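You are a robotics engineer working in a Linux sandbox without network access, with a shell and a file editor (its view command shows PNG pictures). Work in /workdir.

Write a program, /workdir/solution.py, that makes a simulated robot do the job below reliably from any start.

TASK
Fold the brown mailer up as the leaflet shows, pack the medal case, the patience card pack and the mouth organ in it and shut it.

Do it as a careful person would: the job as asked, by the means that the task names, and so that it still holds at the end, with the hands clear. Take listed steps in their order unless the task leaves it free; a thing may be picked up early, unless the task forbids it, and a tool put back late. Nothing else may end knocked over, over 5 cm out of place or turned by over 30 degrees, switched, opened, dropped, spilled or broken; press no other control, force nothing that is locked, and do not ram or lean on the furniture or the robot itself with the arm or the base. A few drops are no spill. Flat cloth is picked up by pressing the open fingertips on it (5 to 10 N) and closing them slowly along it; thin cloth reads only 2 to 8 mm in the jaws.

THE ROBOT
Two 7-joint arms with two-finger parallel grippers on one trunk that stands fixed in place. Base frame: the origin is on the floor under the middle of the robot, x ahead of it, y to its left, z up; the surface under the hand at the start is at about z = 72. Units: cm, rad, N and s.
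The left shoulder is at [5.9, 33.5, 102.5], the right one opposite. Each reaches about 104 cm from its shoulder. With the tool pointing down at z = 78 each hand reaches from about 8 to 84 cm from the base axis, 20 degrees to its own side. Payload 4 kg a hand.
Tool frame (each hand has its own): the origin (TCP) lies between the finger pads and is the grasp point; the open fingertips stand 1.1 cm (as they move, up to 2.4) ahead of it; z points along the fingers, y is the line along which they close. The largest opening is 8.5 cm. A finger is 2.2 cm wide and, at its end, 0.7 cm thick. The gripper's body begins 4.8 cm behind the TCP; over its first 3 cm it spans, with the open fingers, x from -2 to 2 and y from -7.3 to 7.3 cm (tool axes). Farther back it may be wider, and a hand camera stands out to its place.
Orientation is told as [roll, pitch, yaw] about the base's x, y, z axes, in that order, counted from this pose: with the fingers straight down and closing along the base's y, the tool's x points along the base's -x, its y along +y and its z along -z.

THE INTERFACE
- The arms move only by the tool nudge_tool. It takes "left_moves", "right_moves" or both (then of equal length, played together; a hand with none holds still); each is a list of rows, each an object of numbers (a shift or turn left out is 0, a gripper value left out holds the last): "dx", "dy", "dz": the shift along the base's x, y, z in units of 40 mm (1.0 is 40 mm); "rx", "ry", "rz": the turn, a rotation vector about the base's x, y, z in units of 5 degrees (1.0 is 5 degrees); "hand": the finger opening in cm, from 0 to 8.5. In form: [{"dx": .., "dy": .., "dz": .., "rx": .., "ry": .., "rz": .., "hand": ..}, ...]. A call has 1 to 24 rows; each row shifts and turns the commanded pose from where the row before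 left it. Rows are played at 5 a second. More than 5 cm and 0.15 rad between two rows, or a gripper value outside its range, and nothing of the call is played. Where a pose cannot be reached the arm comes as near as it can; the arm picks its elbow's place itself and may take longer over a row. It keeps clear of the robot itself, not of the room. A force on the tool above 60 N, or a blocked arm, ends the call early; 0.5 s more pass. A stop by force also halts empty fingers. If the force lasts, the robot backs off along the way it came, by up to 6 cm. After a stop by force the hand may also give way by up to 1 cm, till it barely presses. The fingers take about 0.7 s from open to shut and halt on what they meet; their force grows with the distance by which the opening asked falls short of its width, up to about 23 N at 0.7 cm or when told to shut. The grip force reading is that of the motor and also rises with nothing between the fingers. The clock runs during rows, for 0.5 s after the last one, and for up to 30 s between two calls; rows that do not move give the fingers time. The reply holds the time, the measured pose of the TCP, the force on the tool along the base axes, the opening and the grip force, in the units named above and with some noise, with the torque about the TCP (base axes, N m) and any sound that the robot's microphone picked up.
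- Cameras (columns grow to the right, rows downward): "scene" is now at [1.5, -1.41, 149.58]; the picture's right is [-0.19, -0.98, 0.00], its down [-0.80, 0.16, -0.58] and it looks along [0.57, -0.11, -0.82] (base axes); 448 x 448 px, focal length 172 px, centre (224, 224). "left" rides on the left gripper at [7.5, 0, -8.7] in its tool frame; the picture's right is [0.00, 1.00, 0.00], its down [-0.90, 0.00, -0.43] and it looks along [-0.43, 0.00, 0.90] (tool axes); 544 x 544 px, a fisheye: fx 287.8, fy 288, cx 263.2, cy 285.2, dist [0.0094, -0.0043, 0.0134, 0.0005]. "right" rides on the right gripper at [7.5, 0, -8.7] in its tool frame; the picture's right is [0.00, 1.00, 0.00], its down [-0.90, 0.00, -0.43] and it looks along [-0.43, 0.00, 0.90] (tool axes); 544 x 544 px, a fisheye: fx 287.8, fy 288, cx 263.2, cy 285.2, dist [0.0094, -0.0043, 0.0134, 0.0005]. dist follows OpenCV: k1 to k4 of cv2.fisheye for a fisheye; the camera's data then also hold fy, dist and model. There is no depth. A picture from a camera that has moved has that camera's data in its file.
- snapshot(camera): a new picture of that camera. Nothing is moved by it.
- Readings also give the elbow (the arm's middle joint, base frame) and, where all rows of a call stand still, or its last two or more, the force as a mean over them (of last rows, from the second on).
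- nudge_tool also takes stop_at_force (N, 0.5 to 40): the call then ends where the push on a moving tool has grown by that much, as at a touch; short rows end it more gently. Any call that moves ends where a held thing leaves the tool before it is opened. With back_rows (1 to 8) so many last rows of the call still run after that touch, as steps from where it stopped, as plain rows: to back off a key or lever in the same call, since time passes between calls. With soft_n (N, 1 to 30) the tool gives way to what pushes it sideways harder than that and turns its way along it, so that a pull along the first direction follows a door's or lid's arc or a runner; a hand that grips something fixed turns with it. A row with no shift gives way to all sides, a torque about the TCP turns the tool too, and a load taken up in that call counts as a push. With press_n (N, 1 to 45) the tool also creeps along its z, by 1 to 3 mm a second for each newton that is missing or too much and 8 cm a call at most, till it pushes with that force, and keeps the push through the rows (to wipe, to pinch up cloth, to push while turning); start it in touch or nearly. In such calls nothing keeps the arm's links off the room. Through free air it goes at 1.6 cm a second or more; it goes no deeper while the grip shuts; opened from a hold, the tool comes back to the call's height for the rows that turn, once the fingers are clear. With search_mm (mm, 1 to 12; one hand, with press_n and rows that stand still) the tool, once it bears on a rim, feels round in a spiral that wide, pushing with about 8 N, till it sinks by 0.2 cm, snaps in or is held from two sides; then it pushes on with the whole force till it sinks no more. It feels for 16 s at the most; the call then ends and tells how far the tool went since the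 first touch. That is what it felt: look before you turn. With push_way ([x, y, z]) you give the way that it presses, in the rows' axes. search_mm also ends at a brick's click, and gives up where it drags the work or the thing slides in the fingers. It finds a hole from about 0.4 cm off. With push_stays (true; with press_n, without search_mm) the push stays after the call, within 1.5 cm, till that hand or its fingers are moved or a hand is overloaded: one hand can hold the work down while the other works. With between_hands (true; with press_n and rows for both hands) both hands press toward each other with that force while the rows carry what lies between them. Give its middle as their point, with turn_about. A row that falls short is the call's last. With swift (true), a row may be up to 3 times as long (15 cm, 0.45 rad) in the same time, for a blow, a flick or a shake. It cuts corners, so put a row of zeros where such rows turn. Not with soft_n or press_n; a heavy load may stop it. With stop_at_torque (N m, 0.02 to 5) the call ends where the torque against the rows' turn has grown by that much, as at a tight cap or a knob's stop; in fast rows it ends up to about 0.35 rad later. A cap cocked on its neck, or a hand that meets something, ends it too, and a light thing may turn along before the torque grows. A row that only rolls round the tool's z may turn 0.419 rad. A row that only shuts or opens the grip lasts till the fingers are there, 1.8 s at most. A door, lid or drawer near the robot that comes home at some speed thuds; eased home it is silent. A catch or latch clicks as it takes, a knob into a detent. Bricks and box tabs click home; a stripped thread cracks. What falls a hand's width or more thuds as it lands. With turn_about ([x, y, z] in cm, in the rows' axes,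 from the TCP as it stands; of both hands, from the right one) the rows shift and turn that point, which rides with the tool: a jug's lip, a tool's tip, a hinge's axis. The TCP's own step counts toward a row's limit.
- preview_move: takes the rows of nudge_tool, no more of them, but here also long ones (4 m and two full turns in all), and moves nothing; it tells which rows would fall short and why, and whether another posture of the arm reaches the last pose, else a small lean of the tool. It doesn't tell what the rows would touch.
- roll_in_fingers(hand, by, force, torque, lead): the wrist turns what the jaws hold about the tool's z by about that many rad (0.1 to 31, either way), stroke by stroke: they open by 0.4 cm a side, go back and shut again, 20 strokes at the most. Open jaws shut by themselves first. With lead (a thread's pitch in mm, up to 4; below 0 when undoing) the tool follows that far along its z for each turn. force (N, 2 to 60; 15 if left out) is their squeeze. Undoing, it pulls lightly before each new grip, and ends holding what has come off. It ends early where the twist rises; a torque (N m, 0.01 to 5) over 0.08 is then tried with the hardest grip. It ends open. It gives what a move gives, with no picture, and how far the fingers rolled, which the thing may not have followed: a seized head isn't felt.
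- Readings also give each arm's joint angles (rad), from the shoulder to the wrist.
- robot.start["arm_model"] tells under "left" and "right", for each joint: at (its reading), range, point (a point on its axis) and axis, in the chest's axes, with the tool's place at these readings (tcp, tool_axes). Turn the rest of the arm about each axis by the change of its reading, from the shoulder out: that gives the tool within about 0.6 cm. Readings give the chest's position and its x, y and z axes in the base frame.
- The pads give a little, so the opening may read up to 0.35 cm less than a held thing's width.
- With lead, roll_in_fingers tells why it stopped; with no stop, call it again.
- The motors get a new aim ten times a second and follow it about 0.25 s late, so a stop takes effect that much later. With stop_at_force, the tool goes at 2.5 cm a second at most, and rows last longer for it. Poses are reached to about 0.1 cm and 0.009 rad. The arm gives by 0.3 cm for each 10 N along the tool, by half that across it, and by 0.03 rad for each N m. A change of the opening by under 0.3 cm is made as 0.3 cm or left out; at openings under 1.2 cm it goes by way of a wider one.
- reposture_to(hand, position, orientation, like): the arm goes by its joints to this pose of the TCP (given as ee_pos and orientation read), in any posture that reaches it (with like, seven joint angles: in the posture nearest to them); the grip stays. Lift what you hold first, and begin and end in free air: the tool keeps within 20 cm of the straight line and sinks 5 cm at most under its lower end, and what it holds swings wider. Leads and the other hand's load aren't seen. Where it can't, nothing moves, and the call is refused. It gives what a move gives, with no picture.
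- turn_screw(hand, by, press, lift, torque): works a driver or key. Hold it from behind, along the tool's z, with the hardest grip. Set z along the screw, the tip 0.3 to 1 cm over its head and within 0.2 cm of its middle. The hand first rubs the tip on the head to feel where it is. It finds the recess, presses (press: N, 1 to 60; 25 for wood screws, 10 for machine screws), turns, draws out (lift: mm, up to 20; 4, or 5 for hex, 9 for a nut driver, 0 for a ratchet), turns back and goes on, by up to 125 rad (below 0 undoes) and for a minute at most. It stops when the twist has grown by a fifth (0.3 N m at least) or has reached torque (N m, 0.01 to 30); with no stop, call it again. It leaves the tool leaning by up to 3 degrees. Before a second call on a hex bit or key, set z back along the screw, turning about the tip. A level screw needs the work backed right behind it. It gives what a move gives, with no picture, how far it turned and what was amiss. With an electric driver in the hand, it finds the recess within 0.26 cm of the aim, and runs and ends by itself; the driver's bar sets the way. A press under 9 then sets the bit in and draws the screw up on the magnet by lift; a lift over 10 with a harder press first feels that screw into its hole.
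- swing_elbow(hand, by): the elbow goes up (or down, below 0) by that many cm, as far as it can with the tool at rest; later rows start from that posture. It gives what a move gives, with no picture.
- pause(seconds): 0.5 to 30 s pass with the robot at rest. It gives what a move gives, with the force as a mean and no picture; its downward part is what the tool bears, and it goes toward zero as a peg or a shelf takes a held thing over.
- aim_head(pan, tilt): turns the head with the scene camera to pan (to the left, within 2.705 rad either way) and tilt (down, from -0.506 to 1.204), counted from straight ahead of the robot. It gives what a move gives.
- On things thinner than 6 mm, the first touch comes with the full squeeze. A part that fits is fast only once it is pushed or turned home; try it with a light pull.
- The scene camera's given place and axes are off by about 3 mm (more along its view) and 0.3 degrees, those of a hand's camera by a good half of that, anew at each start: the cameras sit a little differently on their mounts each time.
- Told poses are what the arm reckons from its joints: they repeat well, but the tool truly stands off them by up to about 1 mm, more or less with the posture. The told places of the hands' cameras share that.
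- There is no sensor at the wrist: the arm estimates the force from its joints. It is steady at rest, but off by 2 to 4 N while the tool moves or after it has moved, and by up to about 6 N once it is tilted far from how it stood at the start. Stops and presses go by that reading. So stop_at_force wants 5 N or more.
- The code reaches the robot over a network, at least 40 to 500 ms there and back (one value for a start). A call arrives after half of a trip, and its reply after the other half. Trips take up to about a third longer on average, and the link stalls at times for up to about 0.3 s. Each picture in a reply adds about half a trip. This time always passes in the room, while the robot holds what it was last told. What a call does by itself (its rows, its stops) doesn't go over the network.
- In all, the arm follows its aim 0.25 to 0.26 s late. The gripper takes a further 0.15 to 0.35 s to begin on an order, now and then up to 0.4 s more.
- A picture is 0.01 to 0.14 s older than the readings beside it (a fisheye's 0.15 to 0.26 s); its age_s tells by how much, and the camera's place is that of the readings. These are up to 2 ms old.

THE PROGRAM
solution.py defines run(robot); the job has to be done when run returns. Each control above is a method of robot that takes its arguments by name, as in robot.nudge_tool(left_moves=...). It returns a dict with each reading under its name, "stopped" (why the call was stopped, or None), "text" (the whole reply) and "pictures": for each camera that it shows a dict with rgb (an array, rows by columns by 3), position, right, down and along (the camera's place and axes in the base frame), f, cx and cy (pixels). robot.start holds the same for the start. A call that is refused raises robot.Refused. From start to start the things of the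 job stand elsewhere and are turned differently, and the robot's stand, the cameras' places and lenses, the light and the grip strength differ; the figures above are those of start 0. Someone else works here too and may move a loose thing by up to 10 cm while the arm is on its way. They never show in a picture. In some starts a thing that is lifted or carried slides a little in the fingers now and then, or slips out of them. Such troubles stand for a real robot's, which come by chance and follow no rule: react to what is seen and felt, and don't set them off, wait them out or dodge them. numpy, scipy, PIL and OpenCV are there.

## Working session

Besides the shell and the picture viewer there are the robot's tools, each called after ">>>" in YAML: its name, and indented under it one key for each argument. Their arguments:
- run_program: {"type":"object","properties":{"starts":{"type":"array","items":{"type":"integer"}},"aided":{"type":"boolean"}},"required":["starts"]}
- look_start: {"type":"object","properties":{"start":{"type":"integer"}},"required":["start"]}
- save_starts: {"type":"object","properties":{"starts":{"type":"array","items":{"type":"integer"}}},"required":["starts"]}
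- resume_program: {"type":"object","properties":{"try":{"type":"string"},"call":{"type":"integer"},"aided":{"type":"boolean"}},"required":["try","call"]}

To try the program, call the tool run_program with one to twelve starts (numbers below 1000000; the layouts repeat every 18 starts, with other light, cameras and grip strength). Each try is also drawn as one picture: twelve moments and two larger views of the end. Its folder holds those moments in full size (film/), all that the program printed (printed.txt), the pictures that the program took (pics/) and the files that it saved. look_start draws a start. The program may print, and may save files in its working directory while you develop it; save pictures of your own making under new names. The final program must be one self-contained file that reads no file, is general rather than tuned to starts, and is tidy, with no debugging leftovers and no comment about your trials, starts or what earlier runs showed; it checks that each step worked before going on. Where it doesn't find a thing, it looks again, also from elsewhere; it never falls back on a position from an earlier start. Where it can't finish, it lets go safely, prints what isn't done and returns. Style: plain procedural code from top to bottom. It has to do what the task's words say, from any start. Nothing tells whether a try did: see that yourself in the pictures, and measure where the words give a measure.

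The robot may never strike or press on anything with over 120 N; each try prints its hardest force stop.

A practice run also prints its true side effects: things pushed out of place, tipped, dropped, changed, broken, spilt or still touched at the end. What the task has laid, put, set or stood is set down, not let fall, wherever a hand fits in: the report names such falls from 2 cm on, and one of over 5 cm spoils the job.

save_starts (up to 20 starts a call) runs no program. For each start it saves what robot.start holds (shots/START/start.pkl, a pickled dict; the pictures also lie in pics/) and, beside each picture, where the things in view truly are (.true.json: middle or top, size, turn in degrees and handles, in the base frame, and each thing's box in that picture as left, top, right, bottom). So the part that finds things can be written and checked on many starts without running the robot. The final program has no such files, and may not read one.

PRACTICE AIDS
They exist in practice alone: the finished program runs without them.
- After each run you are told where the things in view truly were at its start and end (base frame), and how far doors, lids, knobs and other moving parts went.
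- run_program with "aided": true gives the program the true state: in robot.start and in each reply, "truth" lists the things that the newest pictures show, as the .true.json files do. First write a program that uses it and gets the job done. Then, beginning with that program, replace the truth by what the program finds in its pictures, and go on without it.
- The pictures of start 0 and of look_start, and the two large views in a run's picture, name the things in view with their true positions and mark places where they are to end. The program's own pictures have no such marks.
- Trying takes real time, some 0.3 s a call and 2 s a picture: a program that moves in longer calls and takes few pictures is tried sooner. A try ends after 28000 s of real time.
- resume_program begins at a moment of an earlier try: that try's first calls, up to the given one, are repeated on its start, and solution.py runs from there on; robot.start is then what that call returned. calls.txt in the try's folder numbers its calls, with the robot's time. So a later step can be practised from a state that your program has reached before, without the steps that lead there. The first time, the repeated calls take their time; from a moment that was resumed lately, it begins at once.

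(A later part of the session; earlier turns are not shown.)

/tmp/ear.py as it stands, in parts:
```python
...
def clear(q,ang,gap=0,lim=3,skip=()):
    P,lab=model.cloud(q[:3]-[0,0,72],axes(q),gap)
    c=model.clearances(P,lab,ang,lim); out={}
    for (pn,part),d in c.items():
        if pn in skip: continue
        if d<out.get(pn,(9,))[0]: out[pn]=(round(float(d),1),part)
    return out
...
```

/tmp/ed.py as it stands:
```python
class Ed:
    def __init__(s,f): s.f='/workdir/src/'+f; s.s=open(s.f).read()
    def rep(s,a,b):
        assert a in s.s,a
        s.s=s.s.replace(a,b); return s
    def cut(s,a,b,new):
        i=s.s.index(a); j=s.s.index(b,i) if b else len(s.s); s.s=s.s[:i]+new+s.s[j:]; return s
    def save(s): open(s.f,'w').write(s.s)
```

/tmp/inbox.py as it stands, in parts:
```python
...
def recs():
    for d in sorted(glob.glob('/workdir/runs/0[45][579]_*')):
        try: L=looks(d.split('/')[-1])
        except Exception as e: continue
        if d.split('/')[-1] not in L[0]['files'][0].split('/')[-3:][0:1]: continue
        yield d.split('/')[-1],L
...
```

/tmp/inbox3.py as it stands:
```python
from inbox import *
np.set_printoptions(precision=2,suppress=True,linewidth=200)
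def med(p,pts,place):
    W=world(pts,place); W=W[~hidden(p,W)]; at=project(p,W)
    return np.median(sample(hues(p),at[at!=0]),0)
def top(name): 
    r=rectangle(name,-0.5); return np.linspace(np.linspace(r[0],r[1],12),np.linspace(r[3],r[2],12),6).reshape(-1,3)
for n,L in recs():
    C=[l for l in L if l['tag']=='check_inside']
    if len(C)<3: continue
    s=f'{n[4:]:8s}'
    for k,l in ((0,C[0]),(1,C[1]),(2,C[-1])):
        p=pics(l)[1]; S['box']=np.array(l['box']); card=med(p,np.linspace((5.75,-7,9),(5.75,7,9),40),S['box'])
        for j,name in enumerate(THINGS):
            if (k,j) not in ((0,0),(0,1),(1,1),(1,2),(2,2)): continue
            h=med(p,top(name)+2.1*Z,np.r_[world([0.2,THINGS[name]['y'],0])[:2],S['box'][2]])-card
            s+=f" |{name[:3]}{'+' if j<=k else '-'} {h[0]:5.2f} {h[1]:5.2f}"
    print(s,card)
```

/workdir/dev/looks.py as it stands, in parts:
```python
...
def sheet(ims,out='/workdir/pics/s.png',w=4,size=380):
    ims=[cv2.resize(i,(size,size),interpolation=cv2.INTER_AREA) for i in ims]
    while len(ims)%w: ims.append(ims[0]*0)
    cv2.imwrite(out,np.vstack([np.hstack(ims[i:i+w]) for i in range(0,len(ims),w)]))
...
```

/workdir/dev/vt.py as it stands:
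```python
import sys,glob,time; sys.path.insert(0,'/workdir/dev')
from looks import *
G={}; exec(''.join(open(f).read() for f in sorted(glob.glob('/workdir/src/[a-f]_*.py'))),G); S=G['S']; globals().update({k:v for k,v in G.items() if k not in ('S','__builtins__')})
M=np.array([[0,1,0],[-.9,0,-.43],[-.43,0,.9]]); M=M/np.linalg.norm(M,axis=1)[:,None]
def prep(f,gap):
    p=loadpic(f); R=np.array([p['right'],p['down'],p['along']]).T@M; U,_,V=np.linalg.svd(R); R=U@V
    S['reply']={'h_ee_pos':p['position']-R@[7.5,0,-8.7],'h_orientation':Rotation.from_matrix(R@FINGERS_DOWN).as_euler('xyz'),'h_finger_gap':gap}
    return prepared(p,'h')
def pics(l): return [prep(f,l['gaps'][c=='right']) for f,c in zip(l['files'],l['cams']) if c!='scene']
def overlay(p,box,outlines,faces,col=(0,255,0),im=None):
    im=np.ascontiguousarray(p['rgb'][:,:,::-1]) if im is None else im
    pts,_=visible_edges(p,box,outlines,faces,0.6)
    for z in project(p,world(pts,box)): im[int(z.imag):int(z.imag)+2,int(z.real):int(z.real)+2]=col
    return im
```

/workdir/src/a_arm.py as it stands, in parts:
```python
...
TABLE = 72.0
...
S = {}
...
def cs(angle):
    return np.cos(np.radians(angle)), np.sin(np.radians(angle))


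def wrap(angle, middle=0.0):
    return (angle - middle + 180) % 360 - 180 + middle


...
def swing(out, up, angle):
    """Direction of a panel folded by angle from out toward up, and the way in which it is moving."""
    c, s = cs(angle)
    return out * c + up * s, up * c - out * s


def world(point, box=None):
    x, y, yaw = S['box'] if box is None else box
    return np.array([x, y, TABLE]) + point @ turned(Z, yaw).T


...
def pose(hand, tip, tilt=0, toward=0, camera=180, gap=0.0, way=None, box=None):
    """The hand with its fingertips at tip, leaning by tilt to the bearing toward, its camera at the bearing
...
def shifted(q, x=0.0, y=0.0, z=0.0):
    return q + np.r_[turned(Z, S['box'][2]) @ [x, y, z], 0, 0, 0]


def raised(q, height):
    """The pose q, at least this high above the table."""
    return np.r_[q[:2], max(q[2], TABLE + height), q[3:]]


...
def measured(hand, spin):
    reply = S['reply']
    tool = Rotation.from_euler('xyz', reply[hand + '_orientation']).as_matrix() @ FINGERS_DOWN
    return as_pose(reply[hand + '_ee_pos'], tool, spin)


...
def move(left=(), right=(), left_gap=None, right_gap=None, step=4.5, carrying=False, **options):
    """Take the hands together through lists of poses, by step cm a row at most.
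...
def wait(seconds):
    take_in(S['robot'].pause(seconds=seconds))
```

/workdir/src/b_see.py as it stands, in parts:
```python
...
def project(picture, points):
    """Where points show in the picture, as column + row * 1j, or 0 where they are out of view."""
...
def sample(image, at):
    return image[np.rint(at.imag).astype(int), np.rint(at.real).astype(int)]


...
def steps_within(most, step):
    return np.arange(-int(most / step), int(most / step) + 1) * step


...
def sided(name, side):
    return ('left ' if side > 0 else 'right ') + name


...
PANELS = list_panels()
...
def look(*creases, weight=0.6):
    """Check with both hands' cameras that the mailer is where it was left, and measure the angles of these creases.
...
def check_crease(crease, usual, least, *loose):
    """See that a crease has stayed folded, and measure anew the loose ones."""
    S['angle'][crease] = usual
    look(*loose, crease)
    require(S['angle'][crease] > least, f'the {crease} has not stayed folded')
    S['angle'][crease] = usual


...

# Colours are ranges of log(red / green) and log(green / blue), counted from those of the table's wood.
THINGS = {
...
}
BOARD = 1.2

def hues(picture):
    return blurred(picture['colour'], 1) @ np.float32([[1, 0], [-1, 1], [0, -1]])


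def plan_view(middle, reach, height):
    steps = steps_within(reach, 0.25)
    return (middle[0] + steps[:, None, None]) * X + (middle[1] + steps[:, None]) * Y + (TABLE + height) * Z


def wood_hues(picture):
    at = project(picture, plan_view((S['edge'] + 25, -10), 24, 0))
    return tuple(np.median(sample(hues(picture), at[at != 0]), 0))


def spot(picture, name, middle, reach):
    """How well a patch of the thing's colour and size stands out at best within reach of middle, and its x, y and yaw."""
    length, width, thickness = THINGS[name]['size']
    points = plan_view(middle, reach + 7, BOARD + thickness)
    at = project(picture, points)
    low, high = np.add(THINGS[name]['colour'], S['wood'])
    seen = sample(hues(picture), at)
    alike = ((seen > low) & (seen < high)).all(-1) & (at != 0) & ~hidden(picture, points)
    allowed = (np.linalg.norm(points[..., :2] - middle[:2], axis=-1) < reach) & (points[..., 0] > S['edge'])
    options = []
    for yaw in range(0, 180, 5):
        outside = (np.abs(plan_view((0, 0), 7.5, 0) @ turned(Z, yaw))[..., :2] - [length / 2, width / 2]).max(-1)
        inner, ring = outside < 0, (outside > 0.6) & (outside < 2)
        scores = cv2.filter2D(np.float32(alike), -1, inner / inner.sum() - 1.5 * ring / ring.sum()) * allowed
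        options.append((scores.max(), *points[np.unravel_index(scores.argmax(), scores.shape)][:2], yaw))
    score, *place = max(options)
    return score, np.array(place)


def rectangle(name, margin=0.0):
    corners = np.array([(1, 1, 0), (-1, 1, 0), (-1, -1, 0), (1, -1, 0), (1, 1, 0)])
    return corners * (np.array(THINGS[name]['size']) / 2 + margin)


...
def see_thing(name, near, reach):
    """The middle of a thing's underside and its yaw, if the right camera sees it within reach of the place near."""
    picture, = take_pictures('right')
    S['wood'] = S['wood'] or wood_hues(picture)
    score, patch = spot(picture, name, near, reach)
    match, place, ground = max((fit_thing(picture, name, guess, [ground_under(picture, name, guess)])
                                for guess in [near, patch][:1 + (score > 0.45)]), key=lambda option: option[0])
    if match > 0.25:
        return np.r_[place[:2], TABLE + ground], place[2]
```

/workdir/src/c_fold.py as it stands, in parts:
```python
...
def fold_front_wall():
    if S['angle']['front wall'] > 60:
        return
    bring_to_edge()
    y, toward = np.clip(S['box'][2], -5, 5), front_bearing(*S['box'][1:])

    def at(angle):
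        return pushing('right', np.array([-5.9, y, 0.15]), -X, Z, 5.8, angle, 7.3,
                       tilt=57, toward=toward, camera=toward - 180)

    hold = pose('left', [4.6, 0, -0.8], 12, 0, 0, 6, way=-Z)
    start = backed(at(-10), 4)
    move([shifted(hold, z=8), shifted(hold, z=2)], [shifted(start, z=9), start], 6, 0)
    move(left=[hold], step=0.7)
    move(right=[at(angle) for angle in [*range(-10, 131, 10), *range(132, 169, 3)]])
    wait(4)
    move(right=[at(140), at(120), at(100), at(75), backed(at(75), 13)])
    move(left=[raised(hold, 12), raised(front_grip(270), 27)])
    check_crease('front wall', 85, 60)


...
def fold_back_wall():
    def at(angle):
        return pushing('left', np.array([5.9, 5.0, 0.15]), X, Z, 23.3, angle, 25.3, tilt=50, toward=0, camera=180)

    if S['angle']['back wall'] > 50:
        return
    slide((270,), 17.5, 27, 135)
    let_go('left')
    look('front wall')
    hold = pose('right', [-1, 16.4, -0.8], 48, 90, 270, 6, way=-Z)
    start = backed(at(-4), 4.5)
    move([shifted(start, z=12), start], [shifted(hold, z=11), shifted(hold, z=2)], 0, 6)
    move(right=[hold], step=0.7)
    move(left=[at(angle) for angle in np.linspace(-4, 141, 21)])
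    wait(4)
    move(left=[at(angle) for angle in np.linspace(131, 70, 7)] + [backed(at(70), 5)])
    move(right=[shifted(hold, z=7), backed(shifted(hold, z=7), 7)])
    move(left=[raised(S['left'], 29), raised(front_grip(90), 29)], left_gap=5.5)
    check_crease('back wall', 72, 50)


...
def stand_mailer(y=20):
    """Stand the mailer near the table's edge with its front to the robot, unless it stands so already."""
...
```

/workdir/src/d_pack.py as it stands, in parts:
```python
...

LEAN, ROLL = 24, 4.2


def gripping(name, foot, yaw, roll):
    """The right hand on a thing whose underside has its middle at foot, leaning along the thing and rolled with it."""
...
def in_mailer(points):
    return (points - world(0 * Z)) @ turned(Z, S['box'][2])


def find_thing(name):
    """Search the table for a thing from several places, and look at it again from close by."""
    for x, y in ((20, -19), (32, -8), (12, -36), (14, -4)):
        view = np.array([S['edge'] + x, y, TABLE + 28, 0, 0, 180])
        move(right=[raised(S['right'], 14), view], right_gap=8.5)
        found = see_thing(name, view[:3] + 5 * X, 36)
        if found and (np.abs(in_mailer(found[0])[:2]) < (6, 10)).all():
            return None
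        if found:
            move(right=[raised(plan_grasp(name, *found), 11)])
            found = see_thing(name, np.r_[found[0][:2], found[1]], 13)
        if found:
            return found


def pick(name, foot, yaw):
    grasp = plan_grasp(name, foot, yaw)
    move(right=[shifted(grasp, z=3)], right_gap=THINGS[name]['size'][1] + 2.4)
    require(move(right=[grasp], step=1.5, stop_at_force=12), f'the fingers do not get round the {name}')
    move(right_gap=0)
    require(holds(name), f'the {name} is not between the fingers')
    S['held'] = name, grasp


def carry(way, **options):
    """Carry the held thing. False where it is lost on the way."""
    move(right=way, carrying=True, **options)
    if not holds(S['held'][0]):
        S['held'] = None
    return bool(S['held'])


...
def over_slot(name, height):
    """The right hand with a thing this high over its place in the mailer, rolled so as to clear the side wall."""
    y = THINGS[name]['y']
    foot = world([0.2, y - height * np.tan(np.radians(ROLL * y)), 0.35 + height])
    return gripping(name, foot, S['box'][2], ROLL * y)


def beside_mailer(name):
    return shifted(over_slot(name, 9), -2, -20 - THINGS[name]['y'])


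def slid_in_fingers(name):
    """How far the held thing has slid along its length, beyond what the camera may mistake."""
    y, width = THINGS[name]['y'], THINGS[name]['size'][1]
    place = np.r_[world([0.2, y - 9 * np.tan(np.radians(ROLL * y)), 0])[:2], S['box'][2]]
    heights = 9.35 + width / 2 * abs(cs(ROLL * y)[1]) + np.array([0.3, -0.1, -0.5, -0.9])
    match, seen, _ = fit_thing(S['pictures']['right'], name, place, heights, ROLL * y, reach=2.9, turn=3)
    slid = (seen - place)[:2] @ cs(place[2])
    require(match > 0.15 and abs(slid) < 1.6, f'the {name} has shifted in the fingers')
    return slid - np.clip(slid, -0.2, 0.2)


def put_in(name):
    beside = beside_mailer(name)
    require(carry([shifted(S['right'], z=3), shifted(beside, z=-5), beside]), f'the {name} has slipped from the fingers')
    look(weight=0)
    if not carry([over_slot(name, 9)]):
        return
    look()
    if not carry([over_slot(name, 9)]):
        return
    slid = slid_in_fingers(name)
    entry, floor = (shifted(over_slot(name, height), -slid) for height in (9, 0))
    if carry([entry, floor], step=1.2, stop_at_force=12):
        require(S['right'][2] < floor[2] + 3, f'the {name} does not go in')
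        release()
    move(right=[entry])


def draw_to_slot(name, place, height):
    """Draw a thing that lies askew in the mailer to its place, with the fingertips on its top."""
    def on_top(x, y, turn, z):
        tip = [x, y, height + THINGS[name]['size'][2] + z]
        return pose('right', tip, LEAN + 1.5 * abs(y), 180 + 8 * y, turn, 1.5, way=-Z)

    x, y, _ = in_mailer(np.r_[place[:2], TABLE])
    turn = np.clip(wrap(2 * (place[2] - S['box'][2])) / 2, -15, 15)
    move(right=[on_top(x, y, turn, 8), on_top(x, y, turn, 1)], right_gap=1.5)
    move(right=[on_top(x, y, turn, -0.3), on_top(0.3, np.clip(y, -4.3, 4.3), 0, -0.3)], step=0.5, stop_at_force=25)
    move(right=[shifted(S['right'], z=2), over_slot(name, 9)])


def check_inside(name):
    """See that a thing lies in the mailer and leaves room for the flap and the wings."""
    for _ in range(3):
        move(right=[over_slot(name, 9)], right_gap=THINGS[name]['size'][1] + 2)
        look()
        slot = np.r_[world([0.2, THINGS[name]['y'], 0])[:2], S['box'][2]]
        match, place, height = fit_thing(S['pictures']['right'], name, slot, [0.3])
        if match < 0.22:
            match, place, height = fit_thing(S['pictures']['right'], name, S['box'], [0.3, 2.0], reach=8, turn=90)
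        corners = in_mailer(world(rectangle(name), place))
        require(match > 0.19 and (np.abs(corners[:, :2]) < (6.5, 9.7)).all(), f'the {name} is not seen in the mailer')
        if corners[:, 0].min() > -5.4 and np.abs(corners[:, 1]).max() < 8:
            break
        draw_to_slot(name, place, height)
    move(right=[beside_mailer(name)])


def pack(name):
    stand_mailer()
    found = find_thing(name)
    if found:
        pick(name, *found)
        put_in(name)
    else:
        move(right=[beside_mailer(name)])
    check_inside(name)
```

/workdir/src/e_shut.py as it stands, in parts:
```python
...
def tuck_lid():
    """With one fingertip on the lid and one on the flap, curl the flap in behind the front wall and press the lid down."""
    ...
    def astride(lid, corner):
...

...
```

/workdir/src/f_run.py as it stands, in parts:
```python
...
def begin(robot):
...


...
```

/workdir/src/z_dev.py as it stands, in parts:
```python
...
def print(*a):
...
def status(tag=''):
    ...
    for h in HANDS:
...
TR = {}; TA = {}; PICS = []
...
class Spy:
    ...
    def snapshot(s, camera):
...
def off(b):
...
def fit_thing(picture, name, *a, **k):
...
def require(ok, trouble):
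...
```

```bash
cd /workdir; cat dev/looks.py; python3 dev/looks.py 060_start13 0 1
```

```text
import sys,json,glob,cv2,numpy as np
def loadpic(p):
    c=json.load(open(p[:-4]+'.json')); c={k:(np.array(v) if isinstance(v,list) else v) for k,v in c.items()}; c['rgb']=cv2.imread(p)[:,:,::-1].copy(); return c
def looks(run):
    d=sorted(glob.glob('/workdir/runs/'+run+'*'))[-1]; L=[json.loads(l) for l in open(d+'/looks.jsonl')]
    files=[f for f in sorted(glob.glob(d+'/pics/*.png')) if not f.split('/')[-1].startswith('000')]
    need=sum(len(l['cams']) for l in L); files=files[-need:] if len(files)>need else files; i=0
    for l in L:
        l['files']=files[i:i+len(l['cams'])]; i+=len(l['cams'])
        assert all(c in f for c,f in zip(l['cams'],l['files'])),(l['cams'],l['files'])
    return L
def sheet(ims,out='/workdir/pics/s.png',w=4,size=380):
    ims=[cv2.resize(i,(size,size),interpolation=cv2.INTER_AREA) for i in ims]
    while len(ims)%w: ims.append(ims[0]*0)
    cv2.imwrite(out,np.vstack([np.hstack(ims[i:i+w]) for i in range(0,len(ims),w)]))
if __name__=='__main__':
    L=looks(sys.argv[1]); ims=[]
    for k in map(int,sys.argv[2:]):
        for f in L[k]['files']:
            im=cv2.imread(f); cv2.putText(im,f"{k} {L[k]['tag']} {f.split('_')[-1][0]}",(5,25),0,0.9,(0,255,255),2); ims.append(im)
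    sheet(ims)
```

View /workdir/pics/s.png

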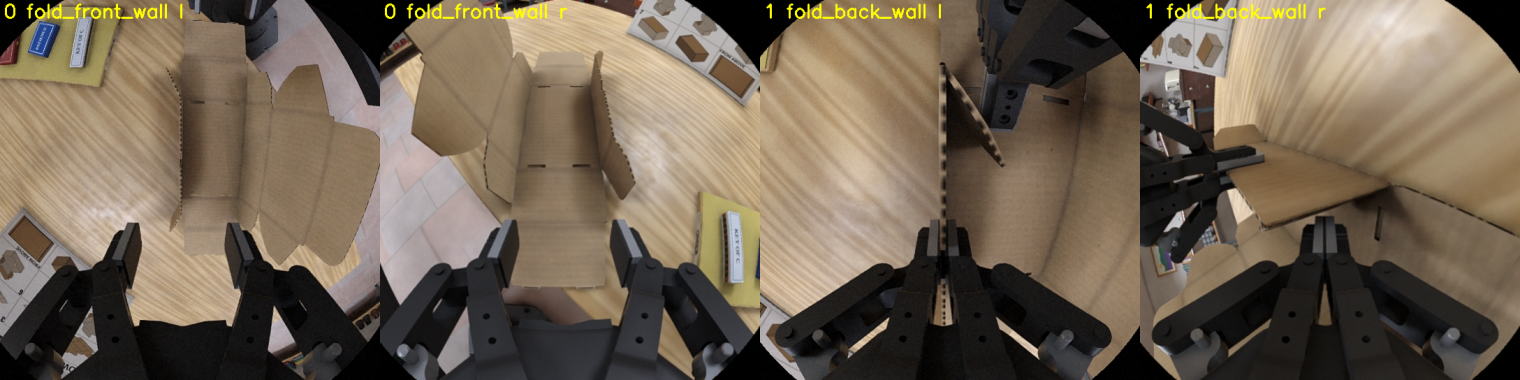

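```bash
cd /workdir; ls runs/060_start13/pics/*.png | tr '\n' ' ' | sed 's/runs.060_start13.pics.//g'; python3 - <<'E'
import sys; sys.path.insert(0,'dev')
from looks import *
F=sorted(glob.glob('runs/060_start13/pics/*.png'))
F=[f for f in F if '000' not in f][-16:]
sheet([cv2.imread(f) for f in F[2:6]])
E
```

```text
025_right.png 034_left.png 035_right.png 041_left.png 042_right.png 051_left.png 052_right.png 059_left.png 060_right.png 067_left.png 068_right.png 077_left.png 078_right.png 081_left.png 082_right.png 088_left.png 089_right.png 092_left.png 093_right.png 
```

View /workdir/pics/s.png

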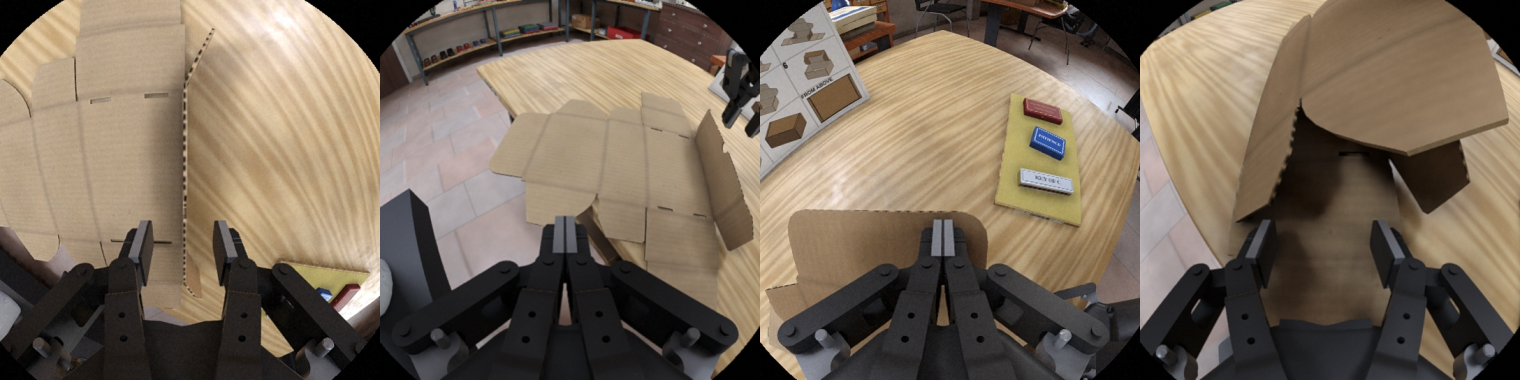

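```bash
cd /workdir; cat runs/058_start9/log.txt | cut -c1-220; sed -n '/^def main/,$p' runs/058_start9/solution.py; grep -n "tuck" runs/0{45,49,57}*/log.txt | cut -c1-160
```

```text
start [58.6,114.5,96.0,96.8,90.7,90] -0.2,0,0 t=574 |l e[0,0,0] F[-1,-1,10] g4.6 |r e[0,0,0] F[0,0,-1] g3.0
True
lid22 [60.7,114.5,95.9,96.8,91.1,90] 0.8,0.1,0 t=576 |l e[0.4,0,0.1] F[6,0,8] g4.4 |r e[0,0,0] F[0,0,0] g3.0
True
lid10 [70.8,113.0,95.9,96.8,91.0,90] 0.8,0.1,0 t=577 |l e[0.3,0,0.5] F[-1,0,20] g4.4 |r e[0,0,0] F[0,0,-1] g3.0
True
lid5 [77.4,108.5,95.9,96.8,90.1,90] 0.8,0.1,0 t=578 |l e[0.2,0,0.5] F[-3,0,21] g4.5 |r e[0,0,0] F[0,0,0] g3.0
True
lid0 [91.2,88.5,95.9,96.8,91.0,89.3] 0.8,0.2,0 t=580 |l e[0,0,-0.2] F[1,-2,7] g4.6 |r e[0,0,0] F[0,0,0] g3.0
True
lid-2 [91.3,88.3,95.9,96.8,91.0,89.4] 0.8,0.2,0 t=581 |l e[0,0,0] F[-1,-1,13] g4.6 |r e[0,0,0] F[0,0,0] g3.0
up [91.3,88.3,95.9,96.8,91.0,89.4] 0.8,0.2,0 t=582 |l e[0,0,-0.5] F[1,-2,3] g4.6 |r e[0,0,0] F[0,0,0] g3.0
up [91.3,88.3,95.9,96.8,91.0,89.4] 0.8,0.2,0 t=583 |l e[-0.1,0,-0.4] F[0,-1,-2] g4.6 |r e[0,0,0] F[0,0,0] g3.0
up [91.3,88.3,95.9,96.8,91.0,89.4] 0.8,0.2,0 t=584 |l e[0,0,-0.4] F[1,-2,-2] g4.6 |r e[0,0,0] F[0,0,0] g3.0
up [91.3,88.3,95.9,96.8,91.0,89.4] 0.8,0.2,0 t=585 |l e[0,0,-0.4] F[0,-2,-1] g4.6 |r e[0,0,0] F[0,0,0] g3.0
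up [91.3,88.3,95.9,96.8,91.0,89.4] 0.8,0.2,0 t=586 |l e[-0.1,0,-0.5] F[2,0,-2] g4.6 |r e[0,0,0] F[0,0,0] g3.0
up [91.3,88.3,95.9,96.8,91.0,89.4] 0.8,0.2,0 t=588 |l e[0,0.1,-0.4] F[2,-2,-1] g4.6 |r e[0,0,0] F[0,0,0] g3.0
end [91.3,88.3,95.9,96.8,91.0,89.4] 0.8,0.2,0 t=591 |l e[0,0.1,-0.5] F[2,-2,-1] g4.6 |r e[0,0,0] F[0,0,-1] g3.0
edge 39.9 cpu 2
def main(robot):
    begin(robot)
    S['edge'] = 39.9; S['box'] = np.array([49.5, 20.2, 2.])
    S['left'] = measured('left', 100); S['right'] = measured('right', 90)
    N = ('lid', 'tuck flap', 'left lid wing', 'right lid wing', 'back wall', 'front wall')
    def pk(tag, cam='right'):
        r = S['robot'].snapshot(camera=cam)
        PICS.clear(); seen = {t['name'].replace('brown mailer ', ''): t.get('now') for t in r['truth']}
        status(f"{tag} {[seen.get(n) for n in N]} {off(S['box']) if 'brown mailer' in TR else ''}")
    gap = 4.6
    def on_top(lid):
        along, down = swing(X, Z, 180 - lid)
        return pose('left', np.array([5.95, 0, 7.45]) + 7.9 * along - 0.15 * down - gap / 2 * X, camera=90, gap=gap)
    pk('start', 'left')
    for lid in (22, 10, 5, 0, -2):
        print(move(left=[on_top(lid)], step=0.7, stop_at_force=20)); pk(f'lid{lid}', 'left')
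    for z in (0.5, 0.5, 0.5, 0.5, 2, 5):
        move(left=[shifted(S['left'], z=z)]); pk('up', 'left')
    wait(3); pk('end', 'left')
runs/045_start3/log.txt:62:  [tuck_lid] 871s [48.1, 20.3, -5.0] was 0.1,0.3,-0 saw 0.3,0.2,-0 m .31 
runs/045_start3/log.txt:63:  [tuck_lid] 894s [47.2, 20.4, -5.0] was 1.1,0.2,-0 saw -0.2,0.2,0 m .22 .25 L=91>94 
runs/045_start7/log.txt:61:  [tuck_lid] 730s [48.8, 20.0, -1.0] was 0,0.3,-0 saw 0.2,0.6,-0 m .33 
runs/045_start7/log.txt:62:  [tuck_lid] 750s [47.7, 20.1, -1.0] was 1.2,0.3,-0 saw -0.5,0.1,0 m .28 .31 L=91>89 
runs/049_start0/log.txt:47:  [tuck_lid] 610s [49.2, 19.9, -0.0] was 0,0,-1 saw 0,0,-1 m .42 
runs/049_start0/log.txt:48:  [tuck_lid] 631s [48.1, 19.8, -1.0] was 1.1,0.1,0 saw 0,0,0 m .31 L=91>94 
runs/049_start2/log.txt:42:  [tuck_lid] 549s [49.0, 20.2, 0.0] was 0,0.3,0 saw 0.1,0.2,0 m .34 
runs/049_start2/log.txt:43:  [tuck_lid] 571s [48.0, 20.2, 0.0] was 1.1,0.3,0 saw 0.1,0.4,1 m .27 L=91>87 
runs/049_start4/log.txt:42:  [tuck_lid] 570s [48.9, 20.3, -0.0] was -0.1,-0.1,0 saw -0.1,0.4,-0 m .30 
runs/049_start4/log.txt:43:  [tuck_lid] 591s [47.7, 20.3, 0.0] was 1.1,0.1,0 saw -0.2,0.2,1 m .22 L=91>84 
runs/049_start5/log.txt:42:  [tuck_lid] 593s [49.4, 20.0, -1.0] was 0.1,0.1,0 saw 0.2,0.1,-0 m .41 
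runs/049_start5/log.txt:43:  [tuck_lid] 615s [48.5, 20.1, -1.0] was 1.0,0.1,0 saw 0,0.1,0 m .26 L=91>93 
runs/049_start6/log.txt:42:  [tuck_lid] 622s [49.5, 20.3, 1.0] was -0.1,-0.1,-1 saw 0.1,0,-0 m .33 
runs/049_start6/log.txt:43:  [tuck_lid] 644s [48.3, 20.3, -0.0] was 1.2,-0.1,0 saw 0,0.1,0 m .28 L=91>87 
runs/057_start11/log.txt:48:  [tuck_lid] 663s [49.1, 19.9, -1.0] was 0.1,0.9,0 saw 0.1,1.1,0 m .42 
runs/057_start11/log.txt:49:  [tuck_lid] 683s [48.2, 19.9, -1.0] was 1.0,1.0,0 saw -0.2,0.5,1 m .29 L=91>88 
runs/057_start12/log.txt:42:  [tuck_lid] 546s [49.3, 20.2, -1.0] was 0,0.1,0 saw 0.1,0,-0 m .39 
runs/057_start12/log.txt:43:  [tuck_lid] 568s [48.2, 20.3, -1.0] was 1.2,0,0 saw 0.1,0.1,0 m .29 L=91>92 
runs/057_start8/log.txt:45:  [tuck_lid] 572s [49.7, 20.2, 1.0] was 0.1,0.1,-0 saw 0.3,0.2,-0 m .40 
runs/057_start8/log.txt:46:  [tuck_lid] 594s [48.8, 20.2, 1.0] was 1.0,0.1,-0 saw 0.1,0.3,1 m .31 L=91>93 
runs/057_start9/log.txt:42:  [tuck_lid] 563s [49.5, 20.2, 2.0] was 0,-0.1,0 saw -0.1,0.3,-0 m .41 
runs/057_start9/log.txt:43:  [tuck_lid] 584s [48.6, 20.2, 2.0] was 0.9,0,0 saw 0,0.1,0 m .30 L=76>86 
```

```bash
cd /tmp; cat inbox.py | head -20; python3 inbox3.py 2>&1 | tail -20
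```

```text
import sys,glob; sys.path.insert(0,'/workdir/dev')
from vt import *
from looks import *
def recs():
    for d in sorted(glob.glob('/workdir/runs/0[45][579]_*')):
        try: L=looks(d.split('/')[-1])
        except Exception as e: continue
        if d.split('/')[-1] not in L[0]['files'][0].split('/')[-3:][0:1]: continue
        yield d.split('/')[-1],L
if __name__=='__main__':
    ims=[]
    for n,L in recs():
        C=[l for l in L if l['tag']=='check_inside']
        if len(C)>=3:
            im=cv2.imread(C[-1]['files'][1])[60:460,70:470].copy(); cv2.putText(im,n,(5,25),0,.8,(0,255,255),2); ims.append(im)
    print(len(ims)); sheet(ims,w=5,size=330)
start3   |med+  0.24 -0.22 |pat- -0.03  0.01 |pat+ -0.40 -0.59 |mou- -0.04 -0.01 |mou+ -0.25 -0.30 [0.27 0.29]
start7   |med+  0.30 -0.29 |pat- -0.03 -0.03 |pat+ -0.65 -0.92 |mou- -0.05 -0.02 |mou+ -0.22 -0.31 [0.18 0.26]
start0   |med+  0.27 -0.26 |pat- -0.05 -0.01 |pat+ -0.59 -0.91 |mou- -0.05 -0.02 |mou+ -0.23 -0.29 [0.16 0.17]
start2   |med+  0.27 -0.33 |pat- -0.02  0.01 |pat+ -0.44 -0.73 |mou- -0.04 -0.02 |mou+ -0.23 -0.29 [0.23 0.23]
start4   |med+  0.27 -0.21 |pat- -0.03  0.02 |pat+ -0.48 -0.70 |mou- -0.04 -0.00 |mou+ -0.24 -0.29 [0.16 0.14]
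start5   |med+  0.24 -0.24 |pat- -0.03  0.00 |pat+ -0.43 -0.69 |mou- -0.04 -0.01 |mou+ -0.24 -0.30 [0.25 0.24]
start6   |med+  0.24 -0.26 |pat- -0.05 -0.01 |pat+ -0.51 -0.81 |mou- -0.05  0.01 |mou+ -0.23 -0.29 [0.22 0.26]
start11  |med+  0.23 -0.24 |pat- -0.02  0.01 |pat+ -0.44 -0.70 |mou- -0.04 -0.02 |mou+ -0.24 -0.30 [0.21 0.23]
start12  |med+  0.27 -0.17 |pat- -0.03 -0.02 |pat+ -0.39 -0.74 |mou- -0.07 -0.05 |mou+ -0.24 -0.31 [0.19 0.15]
start8   |med+  0.26 -0.28 |pat- -0.04  0.00 |pat+ -0.57 -0.87 |mou- -0.04  0.00 |mou+ -0.03 -0.00 [0.13 0.17]
start9   |med+  0.52 -0.04 |pat-  0.11  0.13 |pat+ -0.21 -0.48 |mou-  0.10  0.11 |mou+ -0.13 -0.21 [0.27 0.23]
```

```bash
cd /workdir; cat dev/vt.py | head -40; cat > /tmp/e2.py <<'E'
exec(open('/tmp/ed.py').read())
e=Ed('c_fold.py')
e.rep("    look('front wall')\n","    look()\n")
e.rep("check_crease('front wall', 85, 60)","check_crease('front wall', 90, 70)")
e.save()
e=Ed('b_see.py')
e.cut("# Colours are ranges","BOARD = 1.2",'''# Colours are ranges of log(red / green) and log(green / blue). They count from those of the table's wood,
# or for a thing in the mailer, from those of the card.
THINGS = {
    'medal case': {'size': (9.0, 5.0, 1.7), 'y': 4.35,
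                   'wood': [(0.1, -0.8), (2, -0.08)], 'card': [(0.14, -0.8), (2, 0.06)]},
    'patience card pack': {'size': (6.8, 4.7, 1.7), 'y': -4.2,
                           'wood': [(-2, -2), (-0.05, -0.13)], 'card': [(-2, -2), (-0.1, -0.38)]},
    'mouth organ': {'size': (10.0, 2.7, 1.9), 'y': 0.0,
                    'wood': [(-0.32, -0.6), (-0.03, -0.13)], 'card': [(-0.36, -0.45), (-0.05, -0.12)]},
}
''')
e.cut("def wood_hues","def spot",'''def median_hues(picture, points):
    at = project(picture, points)
    return tuple(np.median(sample(hues(picture), at[at != 0]), 0))


''')
e.rep("def spot(picture, name, middle, reach):","def spot(picture, name, middle, reach, ground):")
e.rep("np.add(THINGS[name]['colour'], S['wood'])","np.add(THINGS[name][ground], S[ground])")
e.rep("S['wood'] or wood_hues(picture)","S['wood'] or median_hues(picture, plan_view((S['edge'] + 25, -10), 24, 0))")
e.rep("spot(picture, name, near, reach)","spot(picture, name, near, reach, 'wood')")
e.save()
E
python3 /tmp/e2.py; cat > /tmp/inbox4.py <<'E'
from inbox import *
np.set_printoptions(precision=1,suppress=True,linewidth=200)
for n,L in recs():
    C=[l for l in L if l['tag']=='check_inside']
    if len(C)<3: continue
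    s=f'{n[4:]:8s}'
    for k,l in ((0,C[0]),(1,C[1]),(2,C[-1])):
        p=pics(l)[1]; S['box']=np.array(l['box']); S['edge']=30; S['card']=median_hues(p,world(np.linspace((5.75,-7,9),(5.75,7,9),40)))
        for j,name in enumerate(THINGS):
            if (k,j) not in ((0,0),(0,1),(0,2),(1,1),(1,2),(2,2)): continue
            sc,pl=spot(p,name,S['box'],9,'card'); t=l['things'][name]
            s+=f" |{name[:3]}{'+' if j<=k else '-'} {sc:4.2f}"+(f" {pl[0]-t['centre'][0]:.1f},{pl[1]-t['centre'][1]:.1f},{wrap(2*(pl[2]-t['yaw']))/2:.0f}" if j==k else '')
    print(s)
E
cd /tmp; python3 inbox4.py
```

```text
import sys,glob,time; sys.path.insert(0,'/workdir/dev')
from looks import *
G={}; exec(''.join(open(f).read() for f in sorted(glob.glob('/workdir/src/[a-f]_*.py'))),G); S=G['S']; globals().update({k:v for k,v in G.items() if k not in ('S','__builtins__')})
M=np.array([[0,1,0],[-.9,0,-.43],[-.43,0,.9]]); M=M/np.linalg.norm(M,axis=1)[:,None]
def prep(f,gap):
    p=loadpic(f); R=np.array([p['right'],p['down'],p['along']]).T@M; U,_,V=np.linalg.svd(R); R=U@V
    S['reply']={'h_ee_pos':p['position']-R@[7.5,0,-8.7],'h_orientation':Rotation.from_matrix(R@FINGERS_DOWN).as_euler('xyz'),'h_finger_gap':gap}
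    return prepared(p,'h')
def pics(l): return [prep(f,l['gaps'][c=='right']) for f,c in zip(l['files'],l['cams']) if c!='scene']
def overlay(p,box,outlines,faces,col=(0,255,0),im=None):
    im=np.ascontiguousarray(p['rgb'][:,:,::-1]) if im is None else im
    pts,_=visible_edges(p,box,outlines,faces,0.6)
    for z in project(p,world(pts,box)): im[int(z.imag):int(z.imag)+2,int(z.real):int(z.real)+2]=col
    return im
start3   |med+ 0.85 0.5,-0.3,1 |pat- 0.00 |mou- 0.35 |pat+ 0.99 0.0,0.6,0 |mou- 0.31 |mou+ 0.88 -0.4,0.2,0
start7   |med+ 0.80 -0.2,-0.6,1 |pat- 0.00 |mou- 0.32 |pat+ 0.99 -0.1,0.6,1 |mou- 0.27 |mou+ 0.97 -0.1,0.1,0
start0   |med+ 0.91 0.1,-0.8,0 |pat- 0.00 |mou- 0.31 |pat+ 0.99 0.1,0.5,-1 |mou- 0.32 |mou+ 0.91 0.1,0.1,0
start2   |med+ 0.90 0.1,-0.1,2 |pat- 0.00 |mou- 0.27 |pat+ 0.94 -0.0,0.7,0 |mou- 0.27 |mou+ 0.92 -0.2,0.4,1
start4   |med+ 0.89 0.4,-0.6,0 |pat- 0.00 |mou- 0.28 |pat+ 0.93 0.2,0.4,1 |mou- 0.29 |mou+ 0.89 0.3,-0.1,1
start5   |med+ 0.84 -0.1,-0.6,0 |pat- 0.00 |mou- 0.29 |pat+ 0.92 0.1,0.4,0 |mou- 0.29 |mou+ 0.91 -0.1,-0.1,0
start6   |med+ 0.81 0.3,-0.7,0 |pat- 0.00 |mou- 0.31 |pat+ 0.99 0.4,0.4,-1 |mou- 0.29 |mou+ 0.97 -0.0,0.1,0
start11  |med+ 0.90 0.0,-0.6,2 |pat- 0.00 |mou- 0.34 |pat+ 0.95 0.0,0.3,0 |mou- 0.30 |mou+ 0.95 -0.1,-0.1,1
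start12  |med+ 0.95 -0.0,-0.4,1 |pat- 0.00 |mou- 0.31 |pat+ 0.93 -0.1,0.6,0 |mou- 0.32 |mou+ 0.95 -0.1,0.1,0
start8   |med+ 0.97 0.3,-0.4,0 |pat- 0.00 |mou- 0.31 |pat+ 0.99 0.3,0.6,0 |mou- 0.30 |mou+ 0.31 -7.6,10.8,45
start9   |med+ 0.85 0.3,-0.6,0 |pat- 0.00 |mou- 0.24 |pat+ 0.67 0.0,0.5,-1 |mou- 0.29 |mou+ 0.77 0.0,-0.1,-1
```

```bash
cd /workdir; grep -h "slid_" runs/0{45,49,57}*/log.txt | awk '{print $2,$7,$8,$9,$10,$11,$12}' | sed 's/tilt //; s/off //' | paste - - - | column -t; grep -n "slid_" -B3 -A4 runs/057_start9/log.txt | cut -c1-200 | tail -30
```

```text
19-   <gene medal [61.2, -18.1, 74.0] 77.0 tilt 0 m0.44 off 0.3,0.0,-0 z1.2
20-  [put_in] 382s [48.9, 20.2, 0.0] was -0.1,-0.1,0 saw 0,0.2,1 m .33 
21-  [put_in] 386s [48.9, 20.2, -0.0] was -0.1,-0.1,0 saw 0,0.2,-0 m .15 .15 
22:   slid_ medal [49.0, 21.1, 82.9] 0.0 tilt 18 m0.45 off 0.1,0.4,-0 z10.0
23-  [check_inside] 400s [48.9, 20.2, 0.0] was 0,0.1,-0 saw 0,0.2,0 m .16 .16 
24-   check medal [49.1, 24.5, 73.1] 0.0 tilt 0 m0.32 off 0.1,0.1,-0 z0.3
25-   <gene patie [70.9, -20.2, 74.0] 63.0 tilt 0 m0.48 off 0.3,-0.1,1 z1.2
26-  [put_in] 422s [48.9, 20.2, 0.0] was 0,0.1,0 saw 0,0.1,1 m .26 
27-  [put_in] 426s [48.9, 20.2, 0.0] was 0,0.1,0 saw 0,0.2,1 m .18 .18 
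28:   slid_ patie [49.1, 19.2, 82.9] 0.0 tilt 18 m0.41 off 0.0,-0.1,-0 z10.4
29-  [check_inside] 441s [48.9, 20.2, 0.0] was 0,0.2,0 saw 0,0.2,0 m .17 .17 
30-   check patie [49.1, 16.2, 73.1] 1.0 tilt 0 m0.41 off 0.1,-0.2,-1 z0.3
31-   <gene mouth [79.8, -23.5, 74.1] 79.0 tilt 0 m0.32 off 0.5,0.1,-0 z1.2
32-  [put_in] 464s [48.9, 20.2, -0.0] was 0,0.2,0 saw 0.1,0.1,1 m .33 
33-  [put_in] 468s [48.9, 20.2, -0.0] was 0,0.2,0 saw 0.1,-0.3,0 m .14 .14 
34:   slid_ mouth [49.0, 20.4, 82.0] 1.0 tilt 4 m0.28 off -1.2,2.4,0 z9.2
35-NOTE put_in ["stopped in row 9 (right hand): the force on the tool changed by as much as was asked; the commanded pose now lies on the row's lin"]
36-  [check_inside] 482s [49.5, 20.0, 1.0] was -0.5,0.1,-1 saw 0.1,0.3,0 m .17 .17 
37-   check mouth [50.2, 20.1, 73.2] 1.0 tilt 0 m0.27 off 0.0,0.1,-1 z0.3
38-  [take_lid] 490s [49.5, 20.0, 1.0] was -0.2,0.2,-0 saw -0.1,0.2,1 m .29 bash: column: command not found
```

```bash
cd /workdir; grep -h "slid_" runs/0{45,49,57}*/log.txt | awk '{print $2,$5,$8,$9,$11,$12}' | paste - - - ; cat > /tmp/slid.py <<'E'
from inbox import *
np.set_printoptions(precision=1,suppress=True,linewidth=200)
for n,L in recs():
    C=[l for l in L if l['tag']=='put_in'][1::2]
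    s=f'{n[4:]:8s}'
    for name,l in zip(THINGS,C):
        p=pics(l)[1]; S['box']=np.array(l['box']); t=l['things'][name]
        y, width = THINGS[name]['y'], THINGS[name]['size'][1]
        heights = 9.35 + width / 2 * abs(cs(ROLL * y)[1]) + np.array([0.3, -0.1, -0.5, -0.9])
        pl=[np.r_[world([0.2+x, y - 9 * np.tan(np.radians(ROLL * y)), 0])[:2], S['box'][2]] for x in (-2.4,-1.2,0,1.2,2.4)]
        t0=time.time()
        m,seen,z=max((fit_thing(p,name,q,heights,ROLL*y,reach=0.75,turn=3) for q in pl),key=lambda o:o[0])
        s+=f" |{name[:3]} m{m:.2f} slid {(seen-pl[2])[:2]@cs(pl[2][2]):5.2f} true {(np.array(t['centre'][:2])-pl[2][:2])@cs(pl[2][2]):5.2f}"
    print(s,f'{time.time()-t0:.1f}')
E
cd /tmp; python3 slid.py
```

```text
medal 82.9] 18 m0.42 -0.1,0.5,0 z9.6	patie 82.9] 18 m0.39 -0.0,-0.3,-1 z10.0	mouth 82.0] 5 m0.29 -0.1,-0.0,1 z8.4
medal 83.0] 18 m0.44 -0.2,0.6,0 z9.6	patie 83.0] 18 m0.41 -0.2,-0.2,2 z10.0	mouth 82.3] 1 m0.38 -0.2,0.2,-0 z8.8
medal 83.0] 19 m0.44 -0.1,0.5,0 z10.0	patie 82.8] 18 m0.44 -0.1,-0.1,0 z10.0	mouth 82.2] 0 m0.37 -0.1,0.1,-0 z8.8
medal 83.0] 18 m0.44 -0.1,0.8,0 z10.0	patie 82.9] 17 m0.45 -0.0,0.0,0 z10.0	mouth 82.3] 0 m0.40 0.0,0.4,-0 z8.8
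medal 82.9] 18 m0.45 0.1,0.4,-0 z9.6	patie 82.9] 18 m0.37 0.2,-0.3,0 z10.0	mouth 82.1] 0 m0.37 0.2,-0.0,-1 z8.8
medal 83.0] 18 m0.43 -0.2,0.5,0 z9.2	patie 82.8] 18 m0.47 -0.1,-0.4,-0 z9.6	mouth 82.1] 6 m0.36 -0.2,-0.0,-1 z8.4
medal 83.0] 19 m0.42 0.1,0.3,-0 z10.0	patie 82.9] 18 m0.44 0.2,-0.3,0 z10.0	mouth 82.1] 4 m0.39 0.1,-0.1,-0 z8.8
medal 83.0] 19 m0.43 -0.3,0.4,-0 z9.6	patie 82.9] 18 m0.43 -0.2,-0.4,0 z10.0	mouth 82.3] 0 m0.40 -0.0,-0.0,0 z8.4
medal 83.0] 18 m0.44 -0.1,0.4,-0 z10.0	patie 82.8] 18 m0.43 -0.2,-0.2,0 z10.0	mouth 82.2] 0 m0.42 -0.0,0.1,-1 z9.2
medal 82.8] 18 m0.44 0.1,0.3,0 z10.0	patie 82.9] 18 m0.43 0.1,-0.1,1 z10.4	medal 82.9] 18 m0.45 0.1,0.4,-0 z10.0
patie 82.9] 18 m0.41 0.0,-0.1,-0 z10.4	mouth 82.0] 4 m0.28 -1.2,2.4,0 z9.2	Traceback (most recent call last):
  File "/tmp/slid.py", line 14, in <module>
    print(s,f'{time.time()-t0:.1f}')
                           ^^
NameError: name 't0' is not defined
```

```bash
cd /tmp; sed -i 's/^    s=f.{n\[4:\]:8s}.$/    s=f"{n[4:]:8s}"; t0=time.time()/' slid.py; python3 slid.py
```

```text
start12  0.0
start3   |med m0.43 slid  0.00 true  0.10 |pat m0.38 slid -0.08 true -0.10 |mou m0.30 slid -0.24 true -0.10 0.3
start7   |med m0.47 slid  0.16 true  0.40 |pat m0.42 slid -0.06 true  0.10 |mou m0.38 slid -0.16 true  0.10 0.3
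start12  0.0
start0   |med m0.44 slid -0.10 true -0.00 |pat m0.45 slid  0.00 true  0.10 |mou m0.38 slid  0.04 true  0.10 0.3
start1   0.0
start2   |med m0.44 slid -0.16 true -0.02 |pat m0.46 slid  0.05 true  0.11 |mou m0.41 slid  0.03 true -0.01 0.3
start4   |med m0.45 slid -0.06 true -0.20 |pat m0.40 slid  0.14 true -0.10 |mou m0.37 slid  0.22 true -0.00 0.3
start5   |med m0.44 slid -0.32 true -0.10 |pat m0.47 slid -0.14 true  0.00 |mou m0.36 slid -0.16 true  0.00 0.3
start6   |med m0.43 slid -0.16 true -0.30 |pat m0.41 slid  0.06 true -0.10 |mou m0.36 slid  0.22 true  0.10 0.3
start10  0.0
start11  |med m0.44 slid  0.12 true  0.48 |pat m0.46 slid  0.06 true  0.22 |mou m0.40 slid  0.04 true  0.20 0.3
start12  |med m0.42 slid -0.18 true -0.10 |pat m0.43 slid  0.06 true  0.20 |mou m0.41 slid  0.04 true  0.10 0.3
start13  0.0
start8   |med m0.45 slid -0.24 true -0.30 |pat m0.41 slid  0.38 true  0.20 0.3
start9   |med m0.44 slid  0.00 true -0.10 |pat m0.46 slid  0.06 true  0.00 |mou m0.29 slid -0.06 true -0.10 0.4
```

```bash
cd /workdir; cat > /tmp/e3.py <<'E'
exec(open('/tmp/ed.py').read())
e=Ed('d_pack.py')
e.rep("""        if found:
            move(right=[raised(plan_grasp""","""        if found and found[0][1] > NEAR_MAILER:
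            stand_mailer(33)
        if found:
            move(right=[raised(plan_grasp""")
e.rep("LEAN, ROLL = 24, 4.2\n","LEAN, ROLL = 24, 4.2\nNEAR_MAILER = -3\n")
e.rep("    S['held'] = name, grasp\n","    S['held'] = name, np.r_[grasp[0], min(grasp[1], NEAR_MAILER), grasp[2:]]\n")
e.rep("    return shifted(over_slot(name, 9), -2, -20 - THINGS[name]['y'])\n","    return gripping(name, np.array([S['edge'] + 7, 0, TABLE + 9.35]), 0, ROLL * THINGS[name]['y'])\n")
e.cut("    y, width = THINGS[name]['y'], THINGS[name]['size'][1]\n    place","    require(match > 0.15",'''    y, width = THINGS[name]['y'], THINGS[name]['size'][1]
    middle = np.array([0.2, y - 9 * np.tan(np.radians(ROLL * y)), 0])
    heights = 9.35 + width / 2 * abs(cs(ROLL * y)[1]) + np.array([0.3, -0.1, -0.5, -0.9])
    guesses = [np.r_[world(middle + by * X)[:2], S['box'][2]] for by in steps_within(2.5, 1.2)]
    match, seen, _ = max((fit_thing(S['pictures']['right'], name, guess, heights, ROLL * y, 0.75, 3) for guess in guesses),
                         key=lambda option: option[0])
    slid = in_mailer(seen)[0] - middle[0]
''')
e.rep("""    look(weight=0)
    if not carry([over_slot(name, 9)]):
        return
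    look()
    if not carry([over_slot(name, 9)]):
        return
""","""    stand_mailer()
    for weight in (0, 0.6):
        look(weight=weight)
        if not carry([over_slot(name, 9)]):
            return
""")
e.rep("x, y, _ = in_mailer(np.r_[place[:2], TABLE])","x, y, _ = in_mailer(place)")
e.cut("        slot = np.r_[world([0.2","        if corners[:, 0].min()",'''        picture = S['pictures']['right']
        S['card'] = median_hues(picture, world(np.linspace((5.75, -7, 9), (5.75, 7, 9))))
        score, patch = spot(picture, name, S['box'], 9, 'card')
        match, place, height = fit_thing(picture, name, patch, [0.3])
        if match < 0.25:
            match, place, height = fit_thing(picture, name, patch, [0.3, 2.0])
        corners = in_mailer(world(rectangle(name), place))
        require(score > 0.45 and (np.abs(corners[:, :2]) < (6.5, 9.7)).all(), f'the {name} is not seen in the mailer')
''')
e.save()
e=Ed('e_shut.py')
e.cut("    def on_top(lid):",None,'''    def on_top(lid, width):
        along, down = swing(X, Z, 180 - lid)
        return pose('left', hinge + 6.6 * along - 0.15 * down - width / 2 * X, camera=90, gap=width)

    look(weight=0.3)
    first = 90 - S['angle']['lid']
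    if first > 30:
        start = shifted(astride(first, 75), 0.5)
        move(left=[raised(S['left'], 25), shifted(start, *6 * swing(X, Z, 180 - first)[0])], left_gap=gap)
        lids = np.linspace(first - 5, 26, 10)
        move(left=[start] + [astride(lid, np.interp(lid, [48, 85], [59, 74])) for lid in lids], step=1)
        move(left=[on_top(21, 5.0)], left_gap=5.0, step=0.7)
    else:
        move(left=[raised(S['left'], 25), shifted(on_top(21, 7), z=6)], left_gap=7)
    move(left=[on_top(21, 7)], left_gap=7, step=0.3)
    pressed = move(left=[on_top(lid, 7) for lid in (16, 10, 5, 0, -3, -3)], step=0.7, stop_at_force=20)
    move(left=[shifted(S['left'], z=2), pose('left', [-3, 4, 20], 15, 90, 90, 7), pose('left', [-3, 16, 14], 35, 90, 90, 7)])
    require(pressed, 'the lid does not go down')
    wait(3)
    S['angle']['flap'] = 90
    check_crease('lid', 90, 84)
''')
e.save()
E
python3 /tmp/e3.py
./mk <<'E'
begin(robot)
S['edge'] = 39.9; S['box'] = np.array([49.5, 20.2, 2.])
S['left'] = measured('left', 100); S['right'] = measured('right', 90)
for p in PANELS: S['angle'][p]=90
for sd in (1,-1):
    S['angle'][sided('wall top',sd)]=81; S['angle'][sided('inner wall',sd)]=99; S['angle'][sided('wing',sd)]=96
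S['angle']['bottom']=0
N = ('lid', 'tuck flap', 'left lid wing', 'right lid wing', 'back wall', 'front wall')
def pk(tag, cam='left'):
    r = S['robot'].snapshot(camera=cam)
    PICS.clear(); seen = {t['name'].replace('brown mailer ', ''): t.get('now') for t in r['truth']}
    status(f"{tag} {[seen.get(n) for n in N]} {off(S['box']) if 'brown mailer' in TR else ''}")
hinge = np.array([5.95, 0, 7.45])
def on_top(lid, width):
    along, down = swing(X, Z, 180 - lid)
    return pose('left', hinge + 6.6 * along - 0.15 * down - width / 2 * X, camera=90, gap=width)
move(left=[on_top(21, 5.0)], left_gap=5.0, step=0.7); pk('21/5')
move(left=[on_top(21, 7)], left_gap=7, step=0.3); pk('21/7')
print(move(left=[on_top(lid, 7) for lid in (16, 12)], step=0.7, stop_at_force=20)); pk('12')
move(left=[shifted(S['left'], z=2), pose('left', [-3, 4, 20], 15, 90, 90, 7), pose('left', [-3, 16, 14], 35, 90, 90, 7)])
look('lid'); look('flap')
S['angle']['lid']=max(S['angle']['lid'],62)
tuck_lid(); look('flap')
E
```

```text
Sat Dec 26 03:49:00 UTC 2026
```

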